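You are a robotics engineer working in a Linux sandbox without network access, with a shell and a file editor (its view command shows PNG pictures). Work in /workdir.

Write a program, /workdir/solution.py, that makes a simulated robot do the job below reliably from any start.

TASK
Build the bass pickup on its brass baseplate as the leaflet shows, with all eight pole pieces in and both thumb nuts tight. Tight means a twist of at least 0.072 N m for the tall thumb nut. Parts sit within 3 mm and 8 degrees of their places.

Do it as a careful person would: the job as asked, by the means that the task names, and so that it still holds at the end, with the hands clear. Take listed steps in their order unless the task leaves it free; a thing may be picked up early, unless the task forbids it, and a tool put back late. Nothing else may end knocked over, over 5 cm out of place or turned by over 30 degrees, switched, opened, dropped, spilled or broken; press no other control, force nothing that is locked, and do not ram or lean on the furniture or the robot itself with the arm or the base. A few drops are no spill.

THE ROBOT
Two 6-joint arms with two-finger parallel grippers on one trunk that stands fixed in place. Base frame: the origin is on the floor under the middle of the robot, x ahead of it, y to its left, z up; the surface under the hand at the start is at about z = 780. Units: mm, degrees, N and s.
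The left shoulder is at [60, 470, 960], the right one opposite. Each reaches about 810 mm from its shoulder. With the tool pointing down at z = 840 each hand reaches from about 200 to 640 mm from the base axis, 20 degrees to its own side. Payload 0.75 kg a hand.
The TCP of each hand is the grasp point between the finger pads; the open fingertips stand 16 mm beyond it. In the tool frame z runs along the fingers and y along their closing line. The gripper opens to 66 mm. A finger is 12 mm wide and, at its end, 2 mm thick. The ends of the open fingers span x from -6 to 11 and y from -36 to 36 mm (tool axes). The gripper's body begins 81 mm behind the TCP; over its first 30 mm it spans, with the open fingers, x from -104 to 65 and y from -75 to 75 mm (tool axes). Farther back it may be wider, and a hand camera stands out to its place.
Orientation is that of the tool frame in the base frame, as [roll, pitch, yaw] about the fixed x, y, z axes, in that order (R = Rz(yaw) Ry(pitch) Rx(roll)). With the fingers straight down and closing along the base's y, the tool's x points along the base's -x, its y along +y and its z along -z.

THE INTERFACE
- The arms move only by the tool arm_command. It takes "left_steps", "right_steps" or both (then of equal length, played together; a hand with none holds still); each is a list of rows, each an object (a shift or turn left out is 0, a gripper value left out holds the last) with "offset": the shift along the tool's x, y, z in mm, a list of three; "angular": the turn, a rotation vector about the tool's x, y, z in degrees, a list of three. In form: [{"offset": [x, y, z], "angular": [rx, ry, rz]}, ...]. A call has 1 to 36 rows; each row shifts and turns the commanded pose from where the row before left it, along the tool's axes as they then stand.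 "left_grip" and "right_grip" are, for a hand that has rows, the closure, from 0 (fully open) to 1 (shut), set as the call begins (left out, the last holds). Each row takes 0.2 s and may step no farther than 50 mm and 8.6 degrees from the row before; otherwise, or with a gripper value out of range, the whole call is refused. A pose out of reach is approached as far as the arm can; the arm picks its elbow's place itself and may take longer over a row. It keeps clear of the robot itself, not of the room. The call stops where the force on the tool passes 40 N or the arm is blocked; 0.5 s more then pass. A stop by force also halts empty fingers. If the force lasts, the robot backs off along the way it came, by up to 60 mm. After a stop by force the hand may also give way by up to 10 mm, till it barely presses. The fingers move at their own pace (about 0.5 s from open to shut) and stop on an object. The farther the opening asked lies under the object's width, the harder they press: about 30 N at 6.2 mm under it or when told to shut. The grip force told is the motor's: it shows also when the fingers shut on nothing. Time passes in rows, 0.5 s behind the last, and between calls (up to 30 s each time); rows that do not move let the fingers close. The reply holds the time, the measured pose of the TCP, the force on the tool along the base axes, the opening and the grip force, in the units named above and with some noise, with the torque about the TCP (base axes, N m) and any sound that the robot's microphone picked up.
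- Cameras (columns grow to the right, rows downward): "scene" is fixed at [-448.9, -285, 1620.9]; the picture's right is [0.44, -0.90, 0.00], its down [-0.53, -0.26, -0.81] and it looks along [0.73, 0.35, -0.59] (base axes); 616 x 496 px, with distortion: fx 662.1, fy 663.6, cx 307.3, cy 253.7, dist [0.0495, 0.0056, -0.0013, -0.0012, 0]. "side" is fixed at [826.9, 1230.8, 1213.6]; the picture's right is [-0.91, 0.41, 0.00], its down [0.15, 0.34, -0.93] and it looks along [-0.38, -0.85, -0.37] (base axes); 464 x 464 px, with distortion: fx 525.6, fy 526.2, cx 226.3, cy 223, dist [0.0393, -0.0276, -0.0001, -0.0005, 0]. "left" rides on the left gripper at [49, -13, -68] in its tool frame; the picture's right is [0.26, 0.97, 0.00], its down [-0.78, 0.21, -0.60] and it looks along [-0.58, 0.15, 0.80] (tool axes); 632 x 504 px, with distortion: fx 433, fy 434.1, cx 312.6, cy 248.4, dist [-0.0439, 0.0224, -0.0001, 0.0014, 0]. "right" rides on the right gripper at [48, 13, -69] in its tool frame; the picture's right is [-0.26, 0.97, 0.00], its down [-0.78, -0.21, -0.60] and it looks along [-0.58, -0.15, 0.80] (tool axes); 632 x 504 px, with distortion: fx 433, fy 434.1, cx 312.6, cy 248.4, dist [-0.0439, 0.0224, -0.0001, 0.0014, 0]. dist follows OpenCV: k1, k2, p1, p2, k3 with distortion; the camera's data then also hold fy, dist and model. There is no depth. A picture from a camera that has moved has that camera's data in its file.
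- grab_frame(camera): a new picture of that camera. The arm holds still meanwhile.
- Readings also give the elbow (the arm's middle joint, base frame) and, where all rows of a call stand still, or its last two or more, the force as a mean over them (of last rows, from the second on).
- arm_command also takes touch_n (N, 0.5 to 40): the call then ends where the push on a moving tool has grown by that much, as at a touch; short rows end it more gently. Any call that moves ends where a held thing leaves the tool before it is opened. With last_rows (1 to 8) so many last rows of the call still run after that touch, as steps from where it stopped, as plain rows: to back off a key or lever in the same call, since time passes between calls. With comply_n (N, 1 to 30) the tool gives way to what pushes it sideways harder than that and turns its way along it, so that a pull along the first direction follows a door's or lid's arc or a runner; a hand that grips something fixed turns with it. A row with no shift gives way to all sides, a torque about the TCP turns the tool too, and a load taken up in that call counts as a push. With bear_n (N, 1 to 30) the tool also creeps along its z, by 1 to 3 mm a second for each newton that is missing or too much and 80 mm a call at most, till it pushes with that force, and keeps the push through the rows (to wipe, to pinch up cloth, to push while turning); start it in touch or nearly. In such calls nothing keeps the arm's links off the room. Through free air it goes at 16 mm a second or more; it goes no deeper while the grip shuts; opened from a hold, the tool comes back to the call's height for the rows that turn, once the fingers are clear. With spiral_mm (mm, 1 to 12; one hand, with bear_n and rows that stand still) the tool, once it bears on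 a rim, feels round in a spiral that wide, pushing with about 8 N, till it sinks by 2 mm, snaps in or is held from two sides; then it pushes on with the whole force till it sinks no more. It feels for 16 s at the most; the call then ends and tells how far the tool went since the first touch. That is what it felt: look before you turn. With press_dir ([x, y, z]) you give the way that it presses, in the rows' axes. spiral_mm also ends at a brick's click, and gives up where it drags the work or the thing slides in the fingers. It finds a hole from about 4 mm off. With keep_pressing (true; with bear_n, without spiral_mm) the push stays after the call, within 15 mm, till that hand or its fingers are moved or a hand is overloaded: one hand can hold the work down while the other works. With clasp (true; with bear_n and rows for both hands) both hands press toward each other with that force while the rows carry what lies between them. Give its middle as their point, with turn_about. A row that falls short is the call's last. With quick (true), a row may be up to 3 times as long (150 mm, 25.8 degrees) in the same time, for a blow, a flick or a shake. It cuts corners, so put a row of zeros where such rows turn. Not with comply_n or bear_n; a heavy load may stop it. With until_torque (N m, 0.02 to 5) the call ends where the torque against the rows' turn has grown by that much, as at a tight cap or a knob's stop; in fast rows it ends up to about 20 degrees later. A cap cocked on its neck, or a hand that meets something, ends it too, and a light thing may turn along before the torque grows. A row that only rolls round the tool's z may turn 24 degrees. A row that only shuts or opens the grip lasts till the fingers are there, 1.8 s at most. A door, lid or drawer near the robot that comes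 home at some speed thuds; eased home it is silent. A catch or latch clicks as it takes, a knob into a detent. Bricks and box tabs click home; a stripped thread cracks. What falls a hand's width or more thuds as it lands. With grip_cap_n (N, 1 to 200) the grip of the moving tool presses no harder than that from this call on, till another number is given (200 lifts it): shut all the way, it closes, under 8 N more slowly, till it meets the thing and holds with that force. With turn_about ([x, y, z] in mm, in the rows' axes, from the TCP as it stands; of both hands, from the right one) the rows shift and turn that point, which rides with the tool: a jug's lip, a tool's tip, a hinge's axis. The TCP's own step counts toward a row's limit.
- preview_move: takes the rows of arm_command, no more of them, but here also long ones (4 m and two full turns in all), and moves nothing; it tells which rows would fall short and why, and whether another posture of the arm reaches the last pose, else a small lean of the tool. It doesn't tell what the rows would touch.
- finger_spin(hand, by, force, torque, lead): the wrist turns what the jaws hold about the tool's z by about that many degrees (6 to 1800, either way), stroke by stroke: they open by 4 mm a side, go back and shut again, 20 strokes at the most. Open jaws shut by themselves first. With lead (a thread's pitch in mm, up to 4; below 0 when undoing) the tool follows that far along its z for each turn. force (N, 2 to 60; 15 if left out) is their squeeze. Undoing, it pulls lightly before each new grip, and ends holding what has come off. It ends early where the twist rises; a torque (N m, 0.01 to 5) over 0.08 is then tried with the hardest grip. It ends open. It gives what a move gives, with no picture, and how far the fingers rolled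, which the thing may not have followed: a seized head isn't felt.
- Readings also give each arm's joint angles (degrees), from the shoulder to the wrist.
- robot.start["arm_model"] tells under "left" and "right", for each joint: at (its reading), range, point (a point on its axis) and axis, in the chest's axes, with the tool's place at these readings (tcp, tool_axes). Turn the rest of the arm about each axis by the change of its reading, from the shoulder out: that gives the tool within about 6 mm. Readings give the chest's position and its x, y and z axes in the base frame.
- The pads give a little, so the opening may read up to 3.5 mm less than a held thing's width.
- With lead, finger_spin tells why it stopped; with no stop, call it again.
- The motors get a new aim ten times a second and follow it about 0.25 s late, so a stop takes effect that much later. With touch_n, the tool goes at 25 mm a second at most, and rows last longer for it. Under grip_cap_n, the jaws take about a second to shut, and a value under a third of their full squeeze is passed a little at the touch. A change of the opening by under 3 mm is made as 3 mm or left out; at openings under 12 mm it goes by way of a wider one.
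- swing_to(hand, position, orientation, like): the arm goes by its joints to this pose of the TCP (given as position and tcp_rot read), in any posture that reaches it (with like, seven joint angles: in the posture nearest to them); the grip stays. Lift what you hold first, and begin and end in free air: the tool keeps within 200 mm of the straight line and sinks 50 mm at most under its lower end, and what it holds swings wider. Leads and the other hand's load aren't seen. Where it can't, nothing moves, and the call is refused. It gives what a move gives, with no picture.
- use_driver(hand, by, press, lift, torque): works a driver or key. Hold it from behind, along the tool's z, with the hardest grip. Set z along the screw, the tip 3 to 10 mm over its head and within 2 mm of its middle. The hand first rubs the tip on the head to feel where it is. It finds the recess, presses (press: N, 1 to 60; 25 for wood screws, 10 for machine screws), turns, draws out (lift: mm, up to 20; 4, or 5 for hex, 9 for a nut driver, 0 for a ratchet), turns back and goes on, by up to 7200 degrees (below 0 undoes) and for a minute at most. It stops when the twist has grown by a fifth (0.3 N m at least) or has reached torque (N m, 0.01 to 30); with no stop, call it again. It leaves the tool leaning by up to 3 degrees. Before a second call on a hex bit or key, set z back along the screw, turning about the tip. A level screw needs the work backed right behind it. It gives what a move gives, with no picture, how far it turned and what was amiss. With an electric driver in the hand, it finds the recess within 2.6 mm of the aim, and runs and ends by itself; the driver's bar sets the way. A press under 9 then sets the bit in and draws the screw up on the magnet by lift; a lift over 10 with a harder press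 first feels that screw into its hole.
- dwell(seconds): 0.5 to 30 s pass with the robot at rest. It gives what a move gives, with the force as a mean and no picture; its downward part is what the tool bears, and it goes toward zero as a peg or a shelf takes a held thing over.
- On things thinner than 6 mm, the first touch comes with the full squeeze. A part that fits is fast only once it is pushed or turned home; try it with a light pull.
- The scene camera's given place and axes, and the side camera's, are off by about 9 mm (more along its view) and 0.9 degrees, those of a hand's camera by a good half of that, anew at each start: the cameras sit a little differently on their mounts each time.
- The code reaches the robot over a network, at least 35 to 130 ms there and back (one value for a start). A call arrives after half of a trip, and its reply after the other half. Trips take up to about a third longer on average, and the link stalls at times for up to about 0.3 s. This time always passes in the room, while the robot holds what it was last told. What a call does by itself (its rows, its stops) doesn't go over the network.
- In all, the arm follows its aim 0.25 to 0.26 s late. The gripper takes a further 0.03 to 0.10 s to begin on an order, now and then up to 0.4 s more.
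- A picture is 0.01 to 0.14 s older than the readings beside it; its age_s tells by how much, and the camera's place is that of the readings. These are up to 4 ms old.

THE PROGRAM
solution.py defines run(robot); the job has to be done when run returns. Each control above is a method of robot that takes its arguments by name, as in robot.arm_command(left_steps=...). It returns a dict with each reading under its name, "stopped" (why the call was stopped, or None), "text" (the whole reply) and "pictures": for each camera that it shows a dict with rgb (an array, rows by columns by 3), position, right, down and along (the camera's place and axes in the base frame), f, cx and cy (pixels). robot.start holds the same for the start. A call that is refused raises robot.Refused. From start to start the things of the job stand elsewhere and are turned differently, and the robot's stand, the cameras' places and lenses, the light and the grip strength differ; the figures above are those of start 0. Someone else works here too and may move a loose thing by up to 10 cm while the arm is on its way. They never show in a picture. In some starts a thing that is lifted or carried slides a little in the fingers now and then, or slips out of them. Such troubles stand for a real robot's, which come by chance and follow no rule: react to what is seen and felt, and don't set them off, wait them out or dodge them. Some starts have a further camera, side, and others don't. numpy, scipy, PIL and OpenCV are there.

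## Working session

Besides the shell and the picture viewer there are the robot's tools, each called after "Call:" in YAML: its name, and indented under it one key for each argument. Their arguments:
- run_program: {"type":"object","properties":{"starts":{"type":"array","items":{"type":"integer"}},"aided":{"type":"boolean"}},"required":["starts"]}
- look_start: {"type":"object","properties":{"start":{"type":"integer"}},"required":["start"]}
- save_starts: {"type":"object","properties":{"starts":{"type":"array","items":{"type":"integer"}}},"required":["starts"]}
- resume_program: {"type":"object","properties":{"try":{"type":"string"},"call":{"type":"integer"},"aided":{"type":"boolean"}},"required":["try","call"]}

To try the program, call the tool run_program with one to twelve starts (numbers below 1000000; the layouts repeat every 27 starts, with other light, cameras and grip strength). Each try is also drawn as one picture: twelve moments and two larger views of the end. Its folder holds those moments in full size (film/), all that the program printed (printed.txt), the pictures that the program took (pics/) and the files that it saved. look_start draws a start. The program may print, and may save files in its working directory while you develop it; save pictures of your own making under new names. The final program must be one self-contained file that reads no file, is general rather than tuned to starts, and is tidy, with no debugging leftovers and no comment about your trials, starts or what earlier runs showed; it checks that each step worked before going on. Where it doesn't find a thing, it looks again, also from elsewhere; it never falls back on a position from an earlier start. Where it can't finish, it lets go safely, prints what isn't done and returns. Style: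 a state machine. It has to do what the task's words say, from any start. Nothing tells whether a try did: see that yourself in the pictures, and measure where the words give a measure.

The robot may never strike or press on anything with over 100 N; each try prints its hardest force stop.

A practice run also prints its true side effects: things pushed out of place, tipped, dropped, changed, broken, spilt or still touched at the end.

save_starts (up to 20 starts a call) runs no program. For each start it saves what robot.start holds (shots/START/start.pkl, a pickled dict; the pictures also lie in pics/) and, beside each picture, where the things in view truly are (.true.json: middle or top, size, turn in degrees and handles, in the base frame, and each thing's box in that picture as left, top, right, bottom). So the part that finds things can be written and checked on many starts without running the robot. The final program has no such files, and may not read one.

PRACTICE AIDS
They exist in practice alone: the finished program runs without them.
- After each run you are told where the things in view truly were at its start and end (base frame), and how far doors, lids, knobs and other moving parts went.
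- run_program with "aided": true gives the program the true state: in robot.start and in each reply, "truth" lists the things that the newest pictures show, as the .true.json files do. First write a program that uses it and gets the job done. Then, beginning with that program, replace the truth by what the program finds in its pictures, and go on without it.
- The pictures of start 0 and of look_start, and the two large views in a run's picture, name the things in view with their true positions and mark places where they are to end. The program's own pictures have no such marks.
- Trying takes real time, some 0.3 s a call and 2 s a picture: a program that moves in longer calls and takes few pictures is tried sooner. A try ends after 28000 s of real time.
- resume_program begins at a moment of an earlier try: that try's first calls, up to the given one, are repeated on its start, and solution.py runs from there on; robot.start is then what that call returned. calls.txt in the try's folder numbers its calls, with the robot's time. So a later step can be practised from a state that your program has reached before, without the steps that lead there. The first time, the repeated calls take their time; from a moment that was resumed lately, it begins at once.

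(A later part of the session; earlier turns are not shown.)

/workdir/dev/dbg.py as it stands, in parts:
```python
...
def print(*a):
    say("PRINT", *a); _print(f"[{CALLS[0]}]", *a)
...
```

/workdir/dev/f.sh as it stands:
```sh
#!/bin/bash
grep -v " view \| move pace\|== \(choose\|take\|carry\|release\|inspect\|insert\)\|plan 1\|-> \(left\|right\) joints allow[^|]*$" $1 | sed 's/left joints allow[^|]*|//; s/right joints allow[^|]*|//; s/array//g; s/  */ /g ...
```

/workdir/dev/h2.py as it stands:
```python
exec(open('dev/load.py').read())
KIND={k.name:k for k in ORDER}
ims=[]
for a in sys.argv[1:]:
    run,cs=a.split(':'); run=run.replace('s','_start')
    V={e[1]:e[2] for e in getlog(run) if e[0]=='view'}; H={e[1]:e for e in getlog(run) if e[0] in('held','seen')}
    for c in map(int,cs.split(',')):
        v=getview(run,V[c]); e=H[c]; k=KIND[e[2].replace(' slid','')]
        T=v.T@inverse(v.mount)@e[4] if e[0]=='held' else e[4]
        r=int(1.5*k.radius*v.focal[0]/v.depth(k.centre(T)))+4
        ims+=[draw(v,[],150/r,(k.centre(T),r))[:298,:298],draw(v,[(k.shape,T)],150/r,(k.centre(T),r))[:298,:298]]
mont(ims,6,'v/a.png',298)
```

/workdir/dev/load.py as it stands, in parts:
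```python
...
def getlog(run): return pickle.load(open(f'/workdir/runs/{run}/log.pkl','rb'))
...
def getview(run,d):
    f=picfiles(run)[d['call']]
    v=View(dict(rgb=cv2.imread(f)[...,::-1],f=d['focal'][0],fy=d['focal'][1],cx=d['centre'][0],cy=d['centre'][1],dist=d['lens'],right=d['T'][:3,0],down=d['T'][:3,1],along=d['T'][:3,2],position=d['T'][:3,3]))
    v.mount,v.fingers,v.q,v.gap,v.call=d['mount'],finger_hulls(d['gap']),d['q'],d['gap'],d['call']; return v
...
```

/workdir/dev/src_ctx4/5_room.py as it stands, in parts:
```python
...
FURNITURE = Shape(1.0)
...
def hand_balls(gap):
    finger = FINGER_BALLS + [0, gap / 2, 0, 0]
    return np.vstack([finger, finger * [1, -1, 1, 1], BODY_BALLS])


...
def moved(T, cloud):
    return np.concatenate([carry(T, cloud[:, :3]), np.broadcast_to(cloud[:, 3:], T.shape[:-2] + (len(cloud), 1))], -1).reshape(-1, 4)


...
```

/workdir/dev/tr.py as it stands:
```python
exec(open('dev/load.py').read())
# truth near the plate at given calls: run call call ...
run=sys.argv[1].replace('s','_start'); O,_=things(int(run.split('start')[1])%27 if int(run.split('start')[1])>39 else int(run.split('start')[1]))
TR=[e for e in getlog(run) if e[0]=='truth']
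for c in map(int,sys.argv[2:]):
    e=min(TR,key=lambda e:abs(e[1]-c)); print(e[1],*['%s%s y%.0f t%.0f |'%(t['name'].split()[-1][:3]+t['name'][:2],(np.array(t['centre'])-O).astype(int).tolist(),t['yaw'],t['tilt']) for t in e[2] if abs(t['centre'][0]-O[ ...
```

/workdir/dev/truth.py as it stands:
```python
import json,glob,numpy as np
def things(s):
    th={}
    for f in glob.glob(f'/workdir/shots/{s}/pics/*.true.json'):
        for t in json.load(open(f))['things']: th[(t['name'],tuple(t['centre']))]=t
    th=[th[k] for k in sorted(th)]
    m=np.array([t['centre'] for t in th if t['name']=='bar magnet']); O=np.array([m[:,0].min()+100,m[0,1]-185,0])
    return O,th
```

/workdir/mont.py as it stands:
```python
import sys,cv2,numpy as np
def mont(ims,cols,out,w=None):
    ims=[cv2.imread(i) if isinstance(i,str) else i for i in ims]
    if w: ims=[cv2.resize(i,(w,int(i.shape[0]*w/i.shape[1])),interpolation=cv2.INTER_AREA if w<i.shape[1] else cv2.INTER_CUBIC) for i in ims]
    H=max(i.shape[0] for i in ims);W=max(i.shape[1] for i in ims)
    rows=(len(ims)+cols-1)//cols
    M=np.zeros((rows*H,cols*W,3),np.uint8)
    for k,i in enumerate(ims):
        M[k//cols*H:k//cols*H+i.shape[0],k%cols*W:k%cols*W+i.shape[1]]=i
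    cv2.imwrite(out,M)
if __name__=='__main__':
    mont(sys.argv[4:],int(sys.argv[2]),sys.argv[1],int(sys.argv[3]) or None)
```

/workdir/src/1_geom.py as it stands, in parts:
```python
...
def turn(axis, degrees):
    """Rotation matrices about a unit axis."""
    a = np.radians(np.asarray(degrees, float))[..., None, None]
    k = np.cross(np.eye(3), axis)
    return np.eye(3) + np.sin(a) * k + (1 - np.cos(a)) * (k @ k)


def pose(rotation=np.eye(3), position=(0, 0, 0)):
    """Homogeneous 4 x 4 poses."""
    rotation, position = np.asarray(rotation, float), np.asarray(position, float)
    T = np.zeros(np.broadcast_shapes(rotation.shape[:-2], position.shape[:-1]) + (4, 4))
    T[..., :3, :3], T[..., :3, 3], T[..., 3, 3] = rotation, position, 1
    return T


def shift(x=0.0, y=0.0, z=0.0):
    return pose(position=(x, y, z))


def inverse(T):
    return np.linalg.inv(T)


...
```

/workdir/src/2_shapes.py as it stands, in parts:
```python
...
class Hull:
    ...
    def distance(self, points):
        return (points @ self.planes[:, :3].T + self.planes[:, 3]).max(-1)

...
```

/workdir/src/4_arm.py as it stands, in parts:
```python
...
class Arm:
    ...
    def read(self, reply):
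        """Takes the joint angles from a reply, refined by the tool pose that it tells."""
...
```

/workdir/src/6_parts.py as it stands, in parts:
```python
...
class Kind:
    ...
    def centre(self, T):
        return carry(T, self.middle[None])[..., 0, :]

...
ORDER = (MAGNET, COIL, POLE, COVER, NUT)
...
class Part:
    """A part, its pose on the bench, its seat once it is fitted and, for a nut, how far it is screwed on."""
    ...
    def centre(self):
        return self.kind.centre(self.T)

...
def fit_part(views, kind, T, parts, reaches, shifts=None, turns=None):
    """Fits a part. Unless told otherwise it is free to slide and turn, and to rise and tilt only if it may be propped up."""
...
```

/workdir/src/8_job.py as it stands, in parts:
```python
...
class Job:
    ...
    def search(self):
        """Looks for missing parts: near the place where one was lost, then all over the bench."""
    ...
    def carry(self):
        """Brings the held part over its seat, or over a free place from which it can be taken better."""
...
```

```bash
cd /workdir; for s in 1 17 20; do echo == $s; dev/f.sh runs/015_start$s/log.txt 150 | grep -E "PRINT|felt|spiral|slide|tight|seated (magnet|coil|cover)" ; done
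```

```text
== 1
[59] 144s  {'bear_n': 6, 'spiral_mm': 2.5, 'press_dir': [-0.006, 0.005, 1.0]} -> the left tool went since the first touch: [-1.5, 1.7, 0.0]
[60] 144s felt 1.4 [ 0.83 -1.55 -1.4 0.5 0.06 0.27] F[-4.8 7.5 8.2] gap 10.8 g 32.9
[63] 147s seated magnet 0 [0.12 1.05 0.35 0.04 0.15 0.42] 0.88/124 first 0.88 truth (([-12., 11., 798.]), -90.0, 0)
[91] 193s  {'bear_n': 6, 'spiral_mm': 2.5, 'press_dir': [0.0, 0.003, 1.0]} -> the left tool went since the first touch: [1.2, 1.8, -0.8]
[92] 193s felt 2.0 [-1.39 -1.12 -1.97 1.2 -0.65 0.14] F[ 3.6 -10.7 8.3] gap 10.8 g 33.4
[93] 210s  {'bear_n': 6, 'spiral_mm': 2.5, 'press_dir': [0.008, 0.012, 1.0]} -> the left tool went since the first touch: [-0.1, -0.2, 0.0]
[94] 210s felt 1.0 [-1.32 -0.6 -1.02 1.48 -0.51 -0.3 ] F[-8.4 8.3 9. ] gap 11.0 g 32.5
[97] 213s seated magnet 1 [ 0.41 0.76 0.21 -0.01 0.02 -0.53] 0.87/63 first 0.87 truth (([ 13., 11., 798.]), -90.0, 0)
[135] 251s seated coil 0 [ 1.04 0.01 0.12 -0.56 -0.33 0.07] 0.89/220 first 0.89 truth (([-10., 11., 808.]), -90.0, 0)
[240] 376s seated coil 1 [ 0.45 -0.38 0.23 -0.52 -0.02 -0.09] 0.86/167 first 0.86 truth (([ 12., 10., 808.]), -90.0, 0)
[537] 738s  {'bear_n': 6, 'spiral_mm': 2.5, 'press_dir': [-0.148, -0.02, 0.989]} -> the right tool went since the first touch: [-0.2, -2.5, -18.2] | s
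[538] 738s felt 0.9 [ 0.59 1.69 -0.85 0.39 0.88 -0.15] F[-2.8 -3.6 -0.6] gap 50.2 g 32.7
[541] 742s seated cover 0 [-0.11 -1.47 0.78 -0.69 -0.08 0.07] 0.74/197 first 0.74 truth (([ 0., 8., 807.]), 90.0, 0)
[569] 792s  {'bear_n': 6, 'spiral_mm': 2.5, 'press_dir': [0.822, -0.003, 0.57]} -> the right tool went since the first touch: [1.2, 2.5, -0.1]
[570] 792s felt 6.0 [-1.09 -6.48 -6.01 -0.79 -0.35 1.15] F[ 4. -1.2 8. ] gap 15.8 g 33.0
[581] 819s  {'bear_n': 6, 'spiral_mm': 3.0, 'press_dir': [0.818, -0.001, 0.575]} -> the right tool went since the first touch: [-0.9, -0.3, -0.4]
[582] 819s felt 1.7 [ 0.51 -0.39 -1.74 -0.86 -0.62 1.5 ] F[ 1.4 -2.3 11.1] gap 15.8 g 33.0
[676] 963s == tighten
[707] 1000s tight True 2279.782258270523
[806] 1163s == tighten
[815] 1174s tight True 2227.5764894889353
[827] 1204s seated cover 0 [-0.97 1.03 0.05 0.19 -0.56 -0.13] 0.78/886 first 0.78 truth (([ -1., 9., 807.]), 90.0, 0)
[828] 1210s PRINT The pickup is built and both thumb nuts are tight.
== 17
[66] 135s seated magnet 0 [-0.01 0.63 0.1 -0.03 -0.33 0.56] 0.90/159 first 0.90 truth (([ -1., 1., 798.]), -90.0, 0)
[101] 172s seated magnet 1 [-0.72 0.37 -0.08 -0.25 0.37 0.4 ] 0.87/124 first 0.87 truth (([ 21., 1., 798.]), -90.0, 0)
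[136] 212s seated coil 0 [-0.79 -0.07 0.68 0.16 1.91 0.27] 0.96/233 first 0.96 truth (([ -2., 0., 808.]), -90.0, 0)
[188] 276s seated coil 1 [-0.13 1.13 0.08 0.56 -0.09 0.15] 0.99/165 first 0.99 truth (([ 21., 0., 808.]), 90.0, 0)
[465] 606s PRINT setback in carry: the right arm was stopped: stopped in row 8 (right hand): the arm was blocked (hand on something outside); 
[516] 659s seated cover 0 [-0.5 1.01 0.58 0.65 0.04 0.2 ] 0.72/197 first 0.72 truth (([ 10., 1., 807.]), 90.0, 0)
[637] 844s == tighten
[656] 867s tight True 2331.5209886895236
[784] 1069s == tighten
[793] 1079s tight True 2313.3135262823234
[803] 1108s seated cover 0 [-0.15 -0.42 -0.14 -0.98 0.22 -0.38] 0.77/751 first 0.77 truth (([ 10., 1., 807.]), 90.0, 0)
[804] 1114s PRINT The pickup is built and both thumb nuts are tight.
== 20
[64] 134s seated magnet 0 [ 0.55 -0. 0.19 0.05 0.02 0.24] 1.00/108 first 1.00 truth (([-21., -5., 798.]), -90.0, 0)
[93] 180s  {'bear_n': 6, 'spiral_mm': 2.5, 'press_dir': [0.011, 0.001, 1.0]} -> the left tool went since the first touch: [-0.6, 0.7, 0.1]
[94] 180s felt 2.7 [ 0.47 -0.31 -2.73 1.1 0.9 0.01] F[1. 0. 7.9] gap 10.6 g 31.8
[120] 223s  {'bear_n': 6, 'spiral_mm': 3.0, 'press_dir': [0.013, 0.007, 1.0]} -> the left tool went since the first touch: [-0.7, 0.2, 0.1]
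[121] 223s felt 2.6 [ 1.08 0.18 -2.6 1.08 0.8 -0.13] F[ 9.8 -8.7 7.7] gap 10.6 g 32.4
[134] 251s  {'bear_n': 6, 'spiral_mm': 3.5, 'press_dir': [0.008, 0.005, 1.0]} -> the left tool went since the first touch: [-0.8, 0.3, -0.6]
[135] 251s felt 2.4 [ 0.32 -0.66 -2.37 -0.61 0.65 -1.22] F[-4.9 8.7 8.8] gap 10.6 g 32.0
[138] 254s seated magnet 1 [-0.97 -0.11 0.05 0.1 -0.07 -0.33] 0.92/92 first 0.92 truth (([ 0., -5., 798.]), -90.0, 0)
[168] 287s seated coil 0 [-0.11 -0.6 0.09 -0.41 0.03 -0.07] 0.95/116 first 0.95 truth (([-22., -5., 808.]), -90.0, 0)
[220] 349s seated coil 1 [-0.52 -1.23 0.16 -0.45 -0.01 0.11] 0.97/115 first 0.97 truth (([ 1., -6., 808.]), 90.0, 0)
[569] 786s seated cover 0 [ 0.11 -0.94 0.66 -0.37 0.03 0.18] 0.84/148 first 0.84 truth (([-10., -6., 807.]), -90.0, 0)
[695] 980s == tighten
[699] 985s tight True 2194.64108406602
[868] 1231s == tighten
[874] 1238s tight True 2223.880338740699
[885] 1263s seated cover 0 [-0.23 0.69 0.01 0.18 -0.12 -0.17] 0.74/999 first 0.74 truth (([-10., -5., 807.]), -90.0, 0)
[886] 1270s PRINT The pickup is built and both thumb nuts are tight.
```

```bash
cd /workdir; export OPENBLAS_NUM_THREADS=1; python dev/tr.py 015s20 82 94 96 121 123 135 138; python dev/tr.py 015s1 60 63 92 94 97;  python dev/tr.py 015s19 111 130 133; dev/f.sh runs/015_start20/log.txt 150 | awk -F'[][]' '$2>=76 && $2<=138'
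```

```text
79 magba[-11, 0, 798] y-90 t0 | magba[11, -1, 841] y-90 t0 | baspi[0, 0, 800] y-90 t0 |
94 magba[-11, 0, 798] y-90 t0 | magba[11, 0, 800] y-90 t2 | baspi[0, 0, 800] y-90 t0 |
96 magba[-12, 0, 798] y-90 t0 | magba[8, 1, 835] y-90 t1 | baspi[-1, 0, 800] y-90 t0 |
121 magba[-12, 0, 798] y-90 t0 | magba[10, 0, 800] y-90 t2 | baspi[-1, 0, 800] y-90 t0 |
123 magba[-12, 0, 798] y-90 t0 | magba[5, 1, 837] y-90 t1 | baspi[-1, 0, 800] y-90 t0 |
135 magba[-11, 0, 798] y-90 t0 | magba[11, 1, 800] y-89 t1 | baspi[0, 0, 800] y-90 t0 |
138 magba[-12, 0, 798] y-91 t0 | magba[10, 0, 798] y-90 t0 | baspi[-1, 0, 800] y-90 t0 |
60 magba[-12, 1, 800] y-90 t0 | baspi[0, 1, 800] y-90 t0 |
63 magba[-12, 1, 798] y-90 t0 | baspi[0, 0, 800] y-90 t0 |
92 magba[-11, 1, 798] y-90 t0 | magba[13, 1, 800] y-90 t2 | baspi[1, 0, 800] y-90 t0 |
94 magba[-11, 1, 798] y-90 t0 | magba[13, 1, 800] y-90 t1 | baspi[1, 1, 800] y-90 t0 |
97 magba[-11, 1, 798] y-90 t0 | magba[13, 1, 798] y-90 t0 | baspi[1, 1, 800] y-90 t0 |
111 magba[-11, 0, 798] y-90 t0 | magba[12, 1, 800] y-91 t1 | baspi[1, 0, 800] y-90 t0 |
130 magba[-10, 0, 798] y-90 t0 | magba[12, 1, 800] y-91 t1 | baspi[0, 0, 800] y-90 t0 |
133 magba[-10, 0, 798] y-90 t0 | magba[11, 1, 800] y-90 t13 | baspi[1, 1, 800] y-90 t0 |
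[77] 148s held magnet [ 0.12 0.11 -0.92 -0.02 0.09 -0.52] 0.99/67 F[ 0.4 -0.1 -5.8] gap 10.6 g 32.3
[77] 148s put seat 1 [ 11.5 0. 795. ] up [0. 0. 1.] lean 0 open 18.6 drop 0.8
[79] 151s held magnet [-0.07 -0.03 -0.12 -0.12 0.34 -0.03] 1.00/67 F[-6. 7.2 0.2] gap 10.6 g 31.8
[83] 155s home [ 0.54 -1.02 0.5 ] [-0.43 -0.09 0.08] lead [-0.19 -0.1 0. ] off 1.17
[87] 159s home [ 0.16 -0.58 1.17] [ 0.02 -0.14 0.1 ] lead [-0.19 -0.1 0. ] off 0.61
[88] 160s down 9.8 [-0.58 0.9 -9.78 0.21 -0.01 0.11] F[ 1. -0.7 3.3] gap 10.6 g 32.2
[89] 161s down 4.5 [ 0.23 -0.14 -4.51 0.2 -0.01 0.09] F[ 2.4 -1.3 2.7] gap 10.6 g 32.1
[90] 162s down 3.1 [ 0.19 -0.29 -3.15 0.2 0.01 -0.02] F[-0.9 1.7 6.6] gap 10.6 g 32.5
[91] 163s down 3.2 [-0.11 0.07 -3.17 0.28 0.1 -0.06] F[-1.5 1.9 9.4] gap 10.6 g 31.9
[93] 180s  {'bear_n': 6, 'spiral_mm': 2.5, 'press_dir': [0.011, 0.001, 1.0]} -> the left tool went since the first touch: [-0.6, 0.7, 0.1]
[94] 180s held magnet [-0.15 0.07 0.23 -0.23 -0.03 0.33] 0.94/66 F[1. 0. 7.9] gap 10.6 g 31.8
[94] 180s felt 2.7 [ 0.47 -0.31 -2.73 1.1 0.9 0.01] F[1. 0. 7.9] gap 10.6 g 31.8
[96] 182s held magnet [-0.27 -0.01 0.11 -0.11 0.19 -0. ] 1.00/66 F[ 0.1 -0.3 -6. ] gap 10.6 g 32.0
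[101] 188s home [ 0.77 -0.48 0.18] [-0.16 -0.1 0.07] lead [-0.18 -0.1 0. ] off 0.93
[105] 192s home [0.75 0.14 0.65] [ 0.02 -0.09 0.13] lead [-0.18 -0.1 0. ] off 0.81
[109] 197s home [0.94 0.01 0.77] [-0.42 -0.06 0.05] lead [-0.18 -0.1 0. ] off 0.96
[113] 201s home [-0.27 -0.59 0.22] [ 0.22 0.06 -0.11] lead [-0.18 -0.1 0. ] off 0.67
[114] 202s down 10.5 [ 0.54 0.61 -10.54 0.19 0.05 -0.13] F[ 0. -1.2 3.3] gap 10.6 g 31.8
[115] 203s down 4.2 [ 0.75 0.24 -4.21 0.16 0.04 -0.15] F[ 1. -1.6 2.7] gap 10.6 g 31.9
[116] 204s down 2.9 [ 0.75 0.31 -2.85 0.12 -0. -0.15] F[-1.8 1.7 5. ] gap 10.6 g 32.6
[117] 204s down 2.8 [ 0.6 0.46 -2.84 0.16 0.03 -0.25] F[-2.3 2.8 8.8] gap 10.6 g 32.3
[118] 205s down 2.8 [ 0.5 0.57 -2.79 0.19 0.06 -0.25] F[-3.3 2.9 11.8] gap 10.6 g 32.2
[120] 223s  {'bear_n': 6, 'spiral_mm': 3.0, 'press_dir': [0.013, 0.007, 1.0]} -> the left tool went since the first touch: [-0.7, 0.2, 0.1]
[121] 223s held magnet [0.04 0.03 0.03 0. 0.03 0.15] 0.92/65 F[ 9.8 -8.7 7.7] gap 10.6 g 32.4
[121] 223s felt 2.6 [ 1.08 0.18 -2.6 1.08 0.8 -0.13] F[ 9.8 -8.7 7.7] gap 10.6 g 32.4
[123] 225s held magnet [-0.03 -0.04 -0.05 -0.01 0.08 0.03] 1.00/64 F[ 1.8 -0.5 -5.3] gap 10.6 g 31.8
[128] 230s home [-0.29 -0.46 0.5 ] [-0.36 -0. 0.23] lead [-0.18 -0.1 0. ] off 0.59
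[129] 231s down 10.4 [ -0.71 0.37 -10.36 -0.3 0.08 0.24] F[ 0.7 -1. 3.5] gap 10.6 g 31.4
[130] 232s down 4.9 [-0.49 -0.09 -4.92 -0.32 0.07 0.23] F[ 0.7 -1.1 3.1] gap 10.6 g 31.5
[131] 232s down 3.5 [-0.18 -0.21 -3.52 -0.26 0.09 0.22] F[ 1.4 -1.6 5.7] gap 10.6 g 32.1
[132] 233s down 3.3 [-0.44 0.02 -3.28 -0.2 0.19 0.13] F[ 0.5 0.5 11. ] gap 10.6 g 32.3
[134] 251s  {'bear_n': 6, 'spiral_mm': 3.5, 'press_dir': [0.008, 0.005, 1.0]} -> the left tool went since the first touch: [-0.8, 0.3, -0.6]
[135] 251s held magnet [ 0.32 0.01 0.18 -0.03 0.58 0.02] 1.00/64 F[-4.9 8.7 8.8] gap 10.6 g 32.0
[135] 251s felt 2.4 [ 0.32 -0.66 -2.37 -0.61 0.65 -1.22] F[-4.9 8.7 8.8] gap 10.6 g 32.0
[138] 254s seated magnet 1 [-0.97 -0.11 0.05 0.1 -0.07 -0.33] 0.92/92 first 0.92 truth (([ 0., -5., 798.]), -90.0, 0)
[138] 254s == approach coil [ 43.03 195.11 799.13] left seat 0 lean 0 open 22.0/34.0 cpu 41
```

```bash
cd /workdir; export OPENBLAS_NUM_THREADS=1; cat > dev/m1.py <<'E'
exec(open('dev/load.py').read())
import re
for run in sorted(glob.glob('runs/01[3-9]_start*'))+sorted(glob.glob('runs/009_start*')):
    run=run[5:]
    try: L=getlog(run)
    except Exception: continue
    txt=open(f'runs/{run}/log.txt').read().splitlines()
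    H={e[1]:e for e in L if e[0]=='held' and 'magnet' in e[2]}
    cur=None; downs=[]
    for l in txt:
        m=re.match(r'\[(\d+)\] \d+s (.*)',l)
        if not m: continue
        c,s=int(m[1]),m[2]
        if s.startswith('held') : 
            if cur and downs:
                pass
            cur=H.get(c) if not downs or 'magnet' not in s else cur
        if s.startswith('down') and cur: downs.append(s)
        if (s.startswith('== release') or 'spiral_mm' in s or s.startswith('held')) and cur and downs:
            held=cur[4]; tips=carry(inverse(held),np.array([[8.77,5.9,16],[-1.6,5.9,16],[8.77,-5.9,16],[-1.6,-5.9,16]]))
            tips=tips[:,2] if held[2,2]<0 else 7-tips[:,2]
            print(run,c,'tips %.1f'%tips.min(),'|',[d.split()[1] for d in downs][-3:],re.search(r'\[(.*?)\]',downs[-1])[1][:20],'Fz',re.search(r'F\[(.*?)\]',downs[-1])[1].split()[-1], s[:10]); downs=[]; cur=None
E
python dev/m1.py
```

```text
013_start11 55 tips 2.6 | ['9.1', '3.4', '0.6'] -0.16 -0.11 -0.6  -0 Fz 4.6 == release
013_start11 94 tips 4.0 | ['3.4', '2.0', '1.9']  0.53  1.65 -1.93  0 Fz 4.8 == release
013_start12 70 tips 2.7 | ['1.2', '1.2', '1.2'] -0.34  0.26 -1.22  0 Fz 12.4 == release
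013_start12 95 tips 3.3 | ['10.4', '4.8', '4.7'] -0.86  1.01 -4.67 -0 Fz 12.9 arm_comman
013_start13 65 tips 2.8 | ['2.2', '2.3', '2.2'] -3.05  1.67 -2.18  0 Fz 11.7 arm_comman
013_start13 98 tips 2.8 | ['1.0', '0.9', '0.8'] -1.21  1.12 -0.81  0 Fz 11.2 == release
013_start18 54 tips 3.1 | ['10.4', '2.8', '0.3']  0.23 -0.66 -0.26 -0 Fz 6.6 == release
013_start18 82 tips 2.8 | ['0.7', '0.6', '0.6']  0.06 -0.46 -0.57 -0 Fz 10.6 == release
013_start5 60 tips 2.3 | ['2.6', '1.2', '1.2'] -0.2   0.14 -1.25  0 Fz 14.9 == release
013_start5 91 tips 1.9 | ['1.8', '1.8', '1.7'] -0.71  0.38 -1.74  0 Fz 14.6 == release
014_start11 59 tips 1.4 | ['2.0', '2.0', '2.0'] -0.15 -0.5  -2.04  0 Fz 10.4 arm_comman
014_start11 81 tips 1.5 | ['2.1', '1.9', '1.9'] -0.06  0.2  -1.91  0 Fz 10.5 == release
014_start11 109 tips 2.0 | ['4.7', '2.3', '2.0']  0.96  0.11 -2.04  0 Fz 6.1 arm_comman
014_start5 61 tips 1.7 | ['2.9', '2.3', '2.2'] -0.73  0.02 -2.17  0 Fz 14.2 arm_comman
014_start5 89 tips -2.0 | ['3.4', '2.8']  0.83  1.04 -2.78  0 Fz 10.3 == release
014_start5 165 tips 2.5 | ['1.8', '1.5', '1.4']  0.1   0.33 -1.44  0 Fz 11.2 == release
014_start5 206 tips 3.9 | ['2.7', '1.8', '1.4'] -0.81  0.3  -1.44 -0 Fz 7.4 == release
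015_start1 59 tips 1.9 | ['2.1', '2.0', '1.9'] -0.84  0.06 -1.88  0 Fz 12.8 arm_comman
015_start1 91 tips 1.8 | ['14.0', '12.3']   0.04   0.4  -12.34 Fz 7.5 arm_comman
015_start17 63 tips 3.6 | ['4.8', '1.2', '0.0'] -0.3  -0.26 -0.    0 Fz 4.8 == release
015_start17 98 tips 3.1 | ['6.1', '1.7', '0.5'] -0.23  0.64 -0.52  0 Fz 8.4 == release
015_start19 81 tips 2.7 | ['1.0', '0.8', '0.7'] -0.58 -0.02 -0.69 -0 Fz 10.3 == release
015_start19 110 tips 1.2 | ['2.1', '2.0', '2.0']  0.05  0.53 -1.97 -0 Fz 10.8 arm_comman
015_start19 129 tips 1.4 | ['14.1']  -0.61   0.67 -14.14 Fz 6.1 arm_comman
015_start20 61 tips 2.2 | ['1.5', '1.5', '1.4'] -0.94 -0.28 -1.39  0 Fz 15.3 == release
015_start20 93 tips 1.0 | ['4.5', '3.1', '3.2'] -0.11  0.07 -3.17  0 Fz 9.4 arm_comman
015_start20 120 tips 1.3 | ['2.9', '2.8', '2.8']  0.5   0.57 -2.79  0 Fz 11.8 arm_comman
015_start20 134 tips 1.2 | ['4.9', '3.5', '3.3'] -0.44  0.02 -3.28 -0 Fz 11. arm_comman
009_start11 66 tips 3.0 | ['8.0', '3.0', '0.0'] -1.7   0.81 -2.52  0 Fz 10.7 == release
009_start11 103 tips 3.2 | ['8.0', '3.0', '0.0']  0.78  0.3  -4.27  0 Fz 2.5 == release
009_start12 66 tips -0.3 | ['8.0', '3.0', '0.0'] -1.53  1.3  -4.47  0 Fz 16. == release
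009_start12 100 tips 1.5 | ['8.0', '3.0', '0.0'] -0.08  0.6  -2.46  0 Fz 5.7 == release
009_start5 66 tips 2.8 | ['8.0', '3.0', '0.0'] -1.75  0.94 -2.7   0 Fz 10.3 == release
009_start5 104 tips 3.4 | ['8.0', '3.0', '0.0'] -1.   -0.41 -0.67  0 Fz 5.1 == release
```

```bash
cd /workdir; export OPENBLAS_NUM_THREADS=1; cat > dev/m2.py <<'E'
exec(open('dev/load.py').read())
KIND={k.name:k for k in ORDER}
for run in sys.argv[1:]:
    run=run.replace('s','_start')
    L=getlog(run); V={e[1]:e[2] for e in L if e[0]=='view'}; TR={e[1]:e[2] for e in L if e[0]=='truth'}; O,_=things(int(run.split('start')[1])); seated={}
    for e in L:
        if e[0]!='seen' or e[2] not in('magnet','coil'): continue
        k=KIND[e[2]]; p=Part(k,e[3])
        if abs(p.centre[0])>14 or abs(p.centre[1])>5: continue
        v=getview(run,V[e[1]]); seat=int(p.centre[0]>0)
        tr=min([t for t in TR[e[1]] if t['name'].split()[-1]==k.name.split()[-1]],key=lambda t:np.linalg.norm(np.array(t['centre'])-O-p.centre),default=None)
        pl=[t for t in TR[e[1]] if 'plate' in t['name']]
        others=[q for key,q in seated.items() if key!=(k.name,seat)]
        p.T=k.seats[seat]; out=[]
        for roll in (0,-12,12):
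            T=shift(z=abs(roll)*0.11)@p.T@shift(*k.middle)@pose(turn(X,roll))@shift(*-k.middle)
            f=max((fit_part([v],k,shift(x)@T,others,(5,3,2),[1.5,1.5,.3],[.3,.3,1]) for x in (0,-1.5,1.5)),key=lambda f:f.merit)
            out.append('%.2f/%d m%.0f %s'%(f.share,f.seen,f.merit,(k.centre(f.T)-p.centre).round(1)))
        print(run,e[1],k.name,seat,tr and (tr['centre'][0]-pl[0]['centre'][0] if pl else '?',tr['centre'][2],tr['tilt']),*out,sep=' | ')
        p.seat=seat; seated[k.name,seat]=p
E
timeout 550 python -u dev/m2.py 015s19 015s1 015s17 015s20 014s5 014s11 013s12 013s13 013s18
```

```text
015_start19 | 84 | magnet | 0 | (-11.0, 798.0, 0) | 0.97/145 m68 [ 0.5 -0.4 -0.1] | 0.79/136 m39 [ 0.8 -0.3  0.8] | 0.77/140 m38 [-0.4 -0.1  1.4]
015_start19 | 133 | magnet | 1 | (10.0, 800.0, 13) | 0.84/77 m26 [ 0.6  0.9 -0.2] | 0.62/85 m10 [0.9 0.1 1.4] | 0.77/90 m24 [-0.1 -0.1  1.1]
015_start19 | 163 | coil | 0 | (-12.0, 808.0, 0) | 0.99/178 m88 [ 0.7 -0.3  0.3] | 0.90/246 m99 [ 1.7 -0.3  0.5] | 0.59/241 m20 [-0.5  0.1  1.5]
015_start19 | 212 | coil | 1 | (12.0, 810.0, 12) | 0.62/173 m20 [ 2.1 -0.5  1.1] | 0.74/238 m56 [ 3.2 -0.1  1.8] | 0.85/233 m82 [ 1.7 -0.4  1.5]
015_start19 | 216 | coil | 1 | (12.0, 810.0, 12) | 0.80/158 m48 [2.9 0.1 0.2] | 0.37/258 m-34 [2.5 0.  2. ] | 0.89/261 m102 [ 1.6 -0.   1.8]
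015_start19 | 218 | coil | 1 | (12.0, 810.0, 12) | 0.50/254 m0 [ 2.5 -0.7  1.1] | 0.18/249 m-80 [0.3 0.2 1.6] | 0.96/158 m72 [ 1.5 -0.3  1.8]
015_start19 | 268 | coil | 1 | (12.0, 810.0, 12) | 0.92/232 m97 [1.9 0.4 1.1] | 0.33/236 m-40 [1.2 0.4 1.3] | 0.97/238 m113 [0.9 0.3 1.7]
015_start1 | 63 | magnet | 0 | (-12.0, 798.0, 0) | 0.88/124 m47 [0.1 1.  0.3] | 0.85/125 m44 [0.5 1.2 1.4] | 0.63/122 m16 [-0.3  1.8  1.4]
015_start1 | 97 | magnet | 1 | (12.0, 798.0, 0) | 0.85/62 m22 [1.2 0.7 0.1] | 0.76/78 m20 [1.5 0.8 1.2] | 0.88/86 m33 [0.3 0.7 1.2]
015_start1 | 135 | coil | 0 | (-11.0, 808.0, 0) | 0.88/220 m83 [1.  0.1 0.1] | 0.78/225 m62 [1.8 0.3 0.9] | 0.55/220 m11 [-0.2  0.5  1.5]
015_start1 | 240 | coil | 1 | (11.0, 808.0, 0) | 0.86/166 m60 [ 0.4 -0.3  0.2] | 0.81/228 m70 [ 1.3 -0.2  0.8] | 0.67/168 m29 [-0.7  0.1  1.6]
015_start17 | 66 | magnet | 0 | (-11.0, 798.0, 0) | 0.88/159 m60 [ 0.3  0.5 -0.1] | 0.82/157 m50 [0.4 1.  1.4] | 0.73/146 m34 [-0.4  0.9  1.4]
015_start17 | 101 | magnet | 1 | (11.0, 798.0, 0) | 0.89/119 m46 [-0.8  0.3 -0.2] | 0.71/109 m22 [-0.   0.7  1.3] | 0.60/128 m13 [-0.7  0.6  0.8]
015_start17 | 136 | coil | 0 | (-12.0, 808.0, 0) | 0.96/233 m106 [-0.6 -0.1  0.7] | 0.61/236 m25 [ 1.2 -0.2  1.8] | 0.96/174 m80 [-1.5 -0.2  1.4]
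015_start17 | 188 | coil | 1 | (11.0, 808.0, 0) | 0.99/165 m80 [-0.1  1.1  0.1] | 0.92/226 m94 [0.7 0.9 0.5] | 0.72/166 m37 [-1.2  0.4  1.5]
015_start20 | 64 | magnet | 0 | (-11.0, 798.0, 0) | 1.00/108 m54 [ 0.5 -0.   0.2] | 0.61/109 m12 [1.2 0.8 1.5] | 0.76/107 m28 [-0.2  1.2  1.7]
015_start20 | 138 | magnet | 1 | (11.0, 798.0, 0) | 0.89/97 m38 [-0.9  0.   0.2] | 0.87/98 m36 [-1.   0.9  1.7] | 0.60/96 m10 [-0.9  0.6  1.7]
015_start20 | 168 | coil | 0 | (-11.0, 808.0, 0) | 0.95/116 m52 [-0.1 -0.5  0.1] | 0.86/192 m69 [ 0.9 -0.3  0.9] | 0.60/187 m18 [-1.2 -0.1  1.6]
015_start20 | 220 | coil | 1 | (12.0, 808.0, 0) | 0.97/115 m54 [-0.5 -1.2  0.2] | 0.65/192 m29 [ 0.6 -0.9  1.2] | 0.86/138 m50 [-1.6 -0.8  1.5]
014_start5 | 65 | magnet | 0 | (-12.0, 798.0, 0) | 0.81/122 m38 [-0.2 -1.2 -0.2] | 0.76/123 m32 [-0.2 -0.3  1.5] | 0.68/121 m22 [-0.9 -0.2  1.4]
014_start5 | 168 | magnet | 1 | (11.0, 798.0, 0) | 0.74/151 m36 [-0.3 -0.   0.2] | 0.73/151 m34 [-0.1  0.   1. ] | 0.72/151 m32 [-0.9  0.   1. ]
014_start5 | 173 | magnet | 1 | (11.0, 798.0, 0) | 0.93/151 m64 [-0.3  0.1 -0. ] | 0.88/98 m37 [ 0.3 -0.1  1.1] | 0.68/151 m28 [-1.2 -0.1  1.3]
014_start5 | 175 | magnet | 1 | (11.0, 798.0, 0) | 0.88/90 m34 [-0.3 -0.3 -0. ] | 0.75/97 m24 [0.4 0.2 1.4] | 0.64/89 m12 [-0.7  0.2  1. ]
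014_start5 | 209 | magnet | 1 | (11.0, 798.0, 0) | 0.83/103 m34 [ 0.9 -0.5 -0.2] | 0.86/104 m37 [ 0.9 -0.1  1.4] | 0.89/103 m40 [ 0.  -0.1  1.3]
014_start5 | 241 | coil | 0 | (-12.0, 808.0, 0) | 0.94/170 m75 [ 0.9 -1.2  0.3] | 0.80/175 m52 [ 1.9 -1.   0.7] | 0.53/226 m6 [-0.3 -0.3  1.7]
014_start5 | 272 | coil | 1 | (12.0, 808.0, 0) | 0.91/151 m62 [ 0.2 -0.4  0.1] | 0.76/210 m55 [1.8 0.7 1.9] | 0.76/169 m44 [-0.9  0.2  1.3]
014_start11 | 84 | magnet | 0 | (-11.0, 798.0, 0) | 0.83/124 m41 [-0.1 -0.2 -0.3] | 0.91/126 m52 [-0.1  0.5  1.4] | 0.85/122 m43 [-1.   1.1  1.6]
014_start11 | 113 | magnet | 1 | (12.0, 798.0, 0) | 0.89/94 m37 [-0.5 -2.1 -0.2] | 0.63/63 m8 [ 0.3 -0.8  1.6] | 0.52/95 m2 [-0.3 -1.1  1.5]
014_start11 | 147 | coil | 0 | (-11.0, 808.0, 0) | 0.93/227 m98 [ 0.  -0.6  0.1] | 0.84/173 m60 [ 0.9 -0.4  0.7] | 0.56/228 m14 [-1.3 -0.   1.7]
014_start11 | 247 | coil | 1 | (12.0, 808.0, 0) | 0.99/212 m103 [ 0.1 -0.9 -0. ] | 0.90/220 m89 [ 0.9 -0.5  1. ] | 0.71/163 m34 [-1.3 -0.2  1.7]
013_start12 | 73 | magnet | 0 | (-11.0, 798.0, 0) | 0.83/163 m54 [-0.8 -0.3  0.4] | 0.83/163 m54 [-0.4 -0.1  1.4] | 0.66/163 m26 [-1.2 -0.1  1.2]
013_start12 | 99 | magnet | 1 | (12.0, 798.0, 0) | 0.95/124 m56 [-0.1 -0.1  0.2] | 0.66/161 m26 [0.4 0.1 1. ] | 0.76/161 m42 [-0.9  0.2  1.8]
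013_start12 | 139 | coil | 0 | (-11.0, 808.0, 0) | 0.94/242 m106 [-0.1 -0.9  0.7] | 0.75/153 m38 [ 0.9 -0.6  1.4] | 0.56/244 m15 [-1.3 -0.4  2.1]
013_start12 | 174 | coil | 1 | (12.0, 808.0, 0) | 0.92/139 m58 [-0.4 -1.1  0.2] | 0.80/192 m58 [ 0.5 -1.   0.7] | 0.69/141 m26 [-1.5 -0.8  1.7]
013_start13 | 69 | magnet | 0 | (-10.0, 800.0, 14) | 0.54/159 m6 [ 1.6 -0.   0.5] | 0.81/157 m48 [1.8 0.3 2.6] | 0.55/161 m8 [ 0.2 -0.1  1.7]
013_start13 | 101 | magnet | 1 | (12.0, 798.0, 0) | 0.71/161 m34 [ 1.  -0.3  0.4] | 0.80/122 m37 [ 1.1 -0.5  1.7] | 0.68/161 m28 [-0.  -0.4  1.9]
013_start13 | 136 | coil | 0 | (-12.0, 808.0, 0) | 0.87/263 m96 [ 0.  -0.3  0.6] | 0.61/174 m20 [1.2 0.  1. ] | 0.43/261 m-18 [-1.7  0.4  1.7]
013_start13 | 173 | coil | 1 | (12.0, 808.0, 0) | 0.77/245 m66 [ 0.  -0.1  0.3] | 0.66/179 m28 [ 1.4 -0.5  0.9] | 0.63/209 m28 [-1.1 -1.1  2. ]
013_start18 | 57 | magnet | 0 | (-11.0, 798.0, 0) | 0.85/157 m54 [ 0.3  0.8 -0.1] | 0.75/161 m40 [0.4 0.4 1.4] | 0.74/157 m38 [-0.6  1.   1.6]
013_start18 | 85 | magnet | 1 | (12.0, 798.0, 0) | 0.86/157 m56 [-0.6  0.5  0.1] | 0.90/157 m62 [-0.6  0.7  1.5] | 0.72/155 m34 [-1.5  0.8  1.5]
```

```bash
cd /workdir; export OPENBLAS_NUM_THREADS=1; python dev/h2.py 015s19:84,133 015s20:138
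```

```text
(no output)
```

```bash
cd /workdir; cat src/5_room.py; dev/f.sh runs/015_start17/log.txt 190 | awk -F'[][]' '$2>=440 && $2<=480'
```

```text
# ---------------------------------------------------------------- keeping clear

def box(x0, x1, y0, y1, z0, z1):
    return Hull([(x, y, z) for x in (x0, x1) for y in (y0, y1) for z in (z0, z1)])


def wedge(side, y0, y1):
    return Hull([(x, y, z) for x, z in side for y in (y0, y1)])


# The furniture round the bench: table, flight case, guitar, leaflet and its stand, valves, plug.
FURNITURE = Shape(1.0)
FURNITURE.hulls = [
    box(-180, 700, -900, 900, 700, TABLE_Z), box(127.5, 700, -149, 900, 700, 877.5), box(165, 700, -75, 900, 700, 938),
    wedge([(-142, 780), (-12, 1055), (62, 1055), (-100, 780)], 299, 800), wedge([(-100, 780), (40, 1020), (90, 780)], 360, 800),
    box(125, 180, -400, -345, 700, 872), box(136, 220, -275, -220, 700, 795)]
ZONE = (-168.0, 124.0, -304.0, 298.0)
SAFE = 12.0


def skin(corners, pitch):
    """Points over the faces of a solid with eight corners, listed like those of a box."""
    c = np.reshape(corners, (2, 2, 2, 3)).astype(float)
    ticks = [np.linspace(0, 1, 2 + int(np.linalg.norm(np.diff(c, axis=k), axis=-1).max() / pitch)) for k in range(3)]
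    points = np.einsum("ia,jb,kc,abcd->ijkd", *[np.c_[1 - t, t] for t in ticks], c)
    outer = np.ones(points.shape[:3], bool)
    outer[1:-1, 1:-1, 1:-1] = False
    return points[outer]


def balls(points, radius):
    return np.c_[points, np.full(len(points), float(radius))]


def finger_balls():
    """One finger as balls (centre and radius), closer together near its tip."""
    tip, root = FINGER[:4] + np.outer([0, 1.3, 0, 1.3], Y), FINGER[4:]
    return np.vstack([balls(skin([tip + a * (root - tip), tip + b * (root - tip)], pitch), radius)
                      for a, b, pitch, radius in ((0, 0.1, 2.2, 0.3), (0.14, 0.3, 3.5, 0.5), (0.4, 1, 10, 3))] +
                     [balls(skin(KNUCKLE, 20), 4)])


FINGER_BALLS = finger_balls()
BODY_BALLS = np.vstack([balls(skin(box(*extent).corners, pitch), radius) for extent, pitch, radius in (
    ((-23, 23, -75, 75, -120, -81), 14, 3), ((-104, -40, -23, 23, -140, -97), 14, 3),
    ((23, 64, -24, 24, -90, -59), 14, 3), ((-24, 24, -32, 32, -200, -120), 24, 6))])


def hand_balls(gap):
    finger = FINGER_BALLS + [0, gap / 2, 0, 0]
    return np.vstack([finger, finger * [1, -1, 1, 1], BODY_BALLS])


HAND_CORNERS = hand_balls(10)[ConvexHull(hand_balls(10)[:, :3]).vertices, :3]


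def moved(T, cloud):
    return np.concatenate([carry(T, cloud[:, :3]), np.broadcast_to(cloud[:, 3:], T.shape[:-2] + (len(cloud), 1))], -1).reshape(-1, 4)


class Room:
    """The solids that a hand has to keep clear of."""

    def __init__(self, hulls):
        self.hulls = hulls
        self.low, self.high = np.array([h.low for h in hulls]), np.array([h.high for h in hulls])

    def clearance(self, cloud, enough=SAFE):
        """The smallest distance between the balls and the solids, up to enough."""
        low, high = cloud[:, :3] - cloud[:, 3:], cloud[:, :3] + cloud[:, 3:]
        for k in np.flatnonzero(((self.low < high.max(0) + enough) & (self.high > low.min(0) - enough)).all(1)):
            near = cloud[low[:, 2] < self.high[k, 2] + enough]
            near = near[(np.abs(near[:, :2] - (self.low[k, :2] + self.high[k, :2]) / 2) - near[:, 3:]
                         < (self.high[k, :2] - self.low[k, :2]) / 2 + enough).all(1)]
            if len(near):
                enough = min(enough, (self.hulls[k].distance(near[:, :3]) - near[:, 3]).min())
        return enough

    def arm_clearance(self, arm, q, cloud, enough=SAFE):
        """The same for a forearm and for balls that ride on its tool, at one or more postures."""
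        elbow, wrist, _ = links(np.atleast_2d(q) + arm.errors[:6])
        forearm = carry(arm.base(), np.linspace(elbow, wrist, 8).reshape(-1, 3))
        return self.clearance(np.vstack([moved(arm.tool(q), cloud), balls(forearm, 48)]), enough)

    def route(self, arm, goal, cloud, rng):
        """Joint angles from where the arm is to the goal, raised and bent as far as it takes to keep clear."""
        ends = np.array([arm.q, goal])
        needed = min(self.arm_clearance(arm, ends, cloud, 2 * SAFE) - 3, 2 * SAFE - 3)
        detours = [np.outer([rise, rise], -np.eye(6)[1]) for rise in (0, 2, 4, 7, 11, 16, 22, 30)]
        detours += [rng.normal(-np.eye(6)[1], [0.6, 0.6, 1, 1, 1, 0], (2, 6)) * size for size in np.linspace(4, 25, 120)]
        for detour in detours:
            corners = [arm.q, *np.clip(ends + detour, np.minimum(LOWEST, ends), np.maximum(HIGHEST, ends)), goal]
            legs = [np.linspace(a, b, 2 + int(np.abs(b - a).max() / 3))[1:] for a, b in zip(corners, corners[1:])]
            if all(self.arm_clearance(arm, legs[k], cloud, needed) >= needed for k in (0, 2, 1)):
                return np.vstack([arm.q, *legs])
        raise Setback(f"the {arm.hand} arm has no free way")


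def grid(region, pitch):
    x0, x1, y0, y1 = region
    x, y = np.meshgrid(*[np.linspace(a, b, 1 + int(round((b - a) / pitch))) for a, b in ((x0, x1), (y0, y1))])
    return np.c_[x.ravel(), y.ravel()]


def around(point, reach):
    """The part of the work zone near a point."""
    return (max(ZONE[0], point[0] - reach), min(ZONE[1], point[0] + reach),
            max(ZONE[2], point[1] - reach), min(ZONE[3], point[1] + reach))


def viewpoints(arms, room, region, distance, rng):
    """A few postures of the arms from which each spot of the region is seen twice.

    An arm that is not calibrated yet also gets postures that tell its errors apart.
    """
    size = max(region[1] - region[0], region[3] - region[2])
    spots = at_height(grid(region, np.clip(size / 8, 2, 20)), 800)
    cloud, options = hand_balls(FULL_GAP), []
    for arm in arms:
        n = 3000
        R = turn(Z, rng.uniform(-180, 180, n)) @ DOWN @ turn(X, rng.uniform(-15, 15, n)) @ turn(Y, rng.uniform(-5, 35, n))
        aim = arm.mount[:3, 3] + np.outer(distance * rng.uniform(0.8, 1.15, n), arm.mount[:3, :3] @ unit(Z - 0.15 * Y))
        postures = arm.joints(pose(R, spots[rng.integers(len(spots), size=n)] - (R @ aim[..., None])[..., 0]))
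        for q in postures[within_limits(postures, 6)][:160]:
            if room.arm_clearance(arm, q, cloud, 25) >= 25:
                view = arm.foresee(q)
                sharp = np.clip(2.6 - 1.4 * np.linalg.norm(spots - view.eye, axis=1) / distance, 0, 1)
                steep = np.clip((58 - angle(view.eye - spots, Z)) / 15, 0, 1)
                J = slopes(lambda errors: arm.cameras(q, errors), arm.errors) / np.repeat([1.0, 0.2], 3)[:, None]
                options.append((arm, q, view.sees(spots, [(FURNITURE, np.eye(4))], 3) * sharp * steep, J.T @ J))
    needs, known, chosen = np.full(len(spots), 2.0), {arm: np.linalg.inv(arm.covariance) for arm in arms}, []

    def gain(option):
        arm, _, seen, information = option
        learned = np.linalg.slogdet(known[arm] + information)[1] - np.linalg.slogdet(known[arm])[1]
        return (np.minimum(needs, seen) * needs).mean() + 0.02 * max(learned - 4, 0)

    while options and len(chosen) < 16:
        best = max(range(len(options)), key=lambda k: gain(options[k]))
        if gain(options[best]) < 0.012:
            break
        arm, q, seen, information = options.pop(best)
        needs, known[arm] = np.maximum(needs - seen, 0), known[arm] + information
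        chosen.append((arm, q))
    return chosen
[442] 578s home [-0.27 -0.2 -0.45] [ 0.02 -0.05 0.12] lead [-0.19 0.14 0. ] off 0.34
[443] 579s down 11.3 [ -0.17 -0.41 -11.33 -0.07 -0.03 0.15] F[1. 0.8 4.6] gap 8.0 g 33.1
[444] 580s down 6.0 [ 2.49 -2.04 -5.99 -0.27 -0.11 0.11] F[1.6 1.1 4. ] gap 8.0 g 32.8
[445] 580s down 4.7 [ 2.25 -2.13 -4.65 -0.24 -0.12 0.19] F[-1.2 -0.4 4.4] gap 8.0 g 33.3
[446] 581s down 4.4 [ 2.09 -2.2 -4.44 -0.31 -0.01 0.05] F[-1. -1.3 6.1] gap 8.0 g 33.1
[447] 582s down 4.4 [ 1.95 -2.15 -4.4 -0.39 -0.06 0.05] F[-2. -3.4 7.4] gap 8.0 g 33.4
[451] 586s seated pole piece 6 [ 0.14 -0.18 0.07 0.15 -0.47 -0. ] 0.98/48 first 0.98 truth (([ 22., 9., 812.]), -15.0, 0)
[451] 586s == approach cover [ 100.73 -156.03 803.77] right seat 0 lean 17 open 52.0/64.0 cpu 82
[453] 592s seen cover [ 100.73 -156.03 803.77] [-0.26 0.3 -0.47] 1 deg 0.89/238
[457] 596s home [-0.36 0.25 -0.59] [-0.01 -0.09 -0.15] lead [-0.06 -0.08 -0.02] off 0.31
[461] 600s take [-0.1 -0.17 0.68 0.06 -0.06 -0.14] F[ 0. -1.6 3.5] gap 64.0 g 0.1
[464] 603s held cover [-0.26 -0.08 -0.1 0.15 0.01 -0.15] 0.81/233 F[ 2.1 2.2 -6.9] gap 50.4 g 33.1
[464] 603s put seat 0 [ 0. 0. 795.] up [0. 0. 1.] lean 16 open 63.4 drop 0.0
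[465] 606s  {} -> stops so far: 1 | stopped in row 8 (right hand): the arm was blocked (hand on something outside); 
[465] 606s PRINT setback in carry: the right arm was stopped: stopped in row 8 (right hand): the arm was blocked (hand on something outside); 
[465] 606s == recover
[466] 606s held cover [-0.66 0.04 -0.07 -0.1 -0.86 -1.78] 0.77/223 F[ 1. 0.7 -0.8] gap 50.4 g 32.8
[466] 606s put seat None [-90. -25. 792.] up [0. 0. 1.] lean 15 open 63.4 drop 0.0
[469] 610s held cover [ 0.01 0.05 -0.17 -0.23 0.1 0.06] 0.76/231 F[ 6.3 9.8 -3.6] gap 50.4 g 32.7
[469] 610s == set_down
[473] 615s home [1.01 0.57 1.74] [ 0.47 -0.02 -0.1 ] lead [-0.2 0.04 0. ] off 1.16
[474] 616s down 1.3 [ 0.57 -0.3 -1.34 0.29 0.14 -0.15] F[ 0.2 -0.2 3.5] gap 50.4 g 33.1
[475] 617s down 1.3 [ 0.44 -0.46 -1.29 0.18 0.16 -0.22] F[-0.5 -2. 4.3] gap 50.4 g 33.0
[476] 618s down 1.3 [ 0.34 -0.7 -1.27 -0.01 0.18 -0.4 ] F[ 1.5 -0.6 11.8] gap 50.4 g 33.1
[480] 621s seen cover [-90. -25. 803.75] [-0.47 0.77 0.33] 0 deg 0.83/236
[480] 621s == approach cover [-90.47 -24.23 804.08] right seat 0 lean 0 open 52.0/64.0 cpu 85
```

```bash
cd /workdir; export OPENBLAS_NUM_THREADS=1; cat > dev/c1.py <<'E'
exec(open('dev/load.py').read())
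run='015_start17'
L=getlog(run); V={e[1]:e[2] for e in L if e[0]=='view'}
for c in (464,466,469):
    d=V[c]; T=d['T']@inverse(d['mount']); print(c,d['q'],T[:3,3],T[:3,2],T[:3,1])
    cloud=moved(T,hand_balls(50))
    for k,h in enumerate(FURNITURE.hulls): 
        dd=h.distance(cloud[:,:3])-cloud[:,3]; print('  ',k,'%.0f'%dd.min(),hand_balls(50)[dd.argmin()].round(),cloud[dd.argmin()].round())
E
python dev/c1.py; grep -n "" runs/015_start17/calls.txt | sed -n 465,468p | cut -c1-1500; ls runs/015_start17/film
```

```text
464 [ 27.29  35.23  78.13  17.21  66.48 -71.68] [ 100.43 -171.56  861.64] [-0.1   0.27 -0.96] [-0.99 -0.01  0.1 ]
   0 61 [  9. -27.  16.   0.] [ 125. -175.  841.    0.]
   1 11 [-16. -41. -26.   3.] [ 144. -163.  887.    3.]
   2 36 [-91. -23. -97.   3.] [ 135. -110.  977.    3.]
   3 394 [-104.  -23.  -97.    3.] [135. -98. 980.   3.]
   4 455 [-104.  -23.  -97.    3.] [135. -98. 980.   3.]
   5 84 [ 64.  24. -90.   3.] [  84. -258.  933.    3.]
   6 46 [  9. -27.  16.   0.] [ 125. -175.  841.    0.]
466 [ 31.52  32.69  78.58  10.44  63.71 -57.37] [  97.59 -154.8   877.59] [-0.    0.21 -0.98] [-0.99  0.13  0.03]
   0 79 [  9. -27.  16.   0.] [ 123. -163.  859.    0.]
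   1 2 [ -7. -28.   0.   0.] [ 127. -152.  878.    0.]
   2 44 [-66. -23. -97.   3.] [ 129. -115.  985.    3.]
   3 368 [-104.   23.  -97.    3.] [ 89. -72. 995.   3.]
   4 429 [-104.   23.  -97.    3.] [ 89. -72. 995.   3.]
   5 103 [ 64. -24. -90.   3.] [ 113. -239.  951.    3.]
   6 64 [  9. -27.  16.   0.] [ 123. -163.  859.    0.]
469 [ 54.67  26.69  92.36  15.2   56.1  -70.89] [-84.34 -41.36 863.18] [-0.12  0.23 -0.97] [-0.91 -0.42  0.01]
   0 65 [  9. -27.  16.   0.] [-59. -34. 845.   0.]
   1 117 [  23.  -75. -120.    3.] [  7. -57. 972.   3.]
   2 155 [  23.  -75. -120.    3.] [  7. -57. 972.   3.]
   3 258 [-104.  -23.  -97.    3.] [-94.  38. 983.   3.]
   4 319 [-104.  -23.  -97.    3.] [-94.  38. 983.   3.]
   5 214 [ 64.  24. -90.   3.] [ -69. -128.  934.    3.]
   6 154 [ 27. -49. -80.   4.] [-19. -62. 933.   4.]
465:465 605.8 s arm_command
466:466 605.9 s grab_frame
467:467 607.9 s swing_to
468:468 610.5 s arm_command
00_0s.png
01_39s.png
02_101s.png
03_143s.png
04_203s.png
05_287s.png
06_359s.png
07_496s.png
08_684s.png
09_888s.png
10_986s.png
11_1114s.png
```

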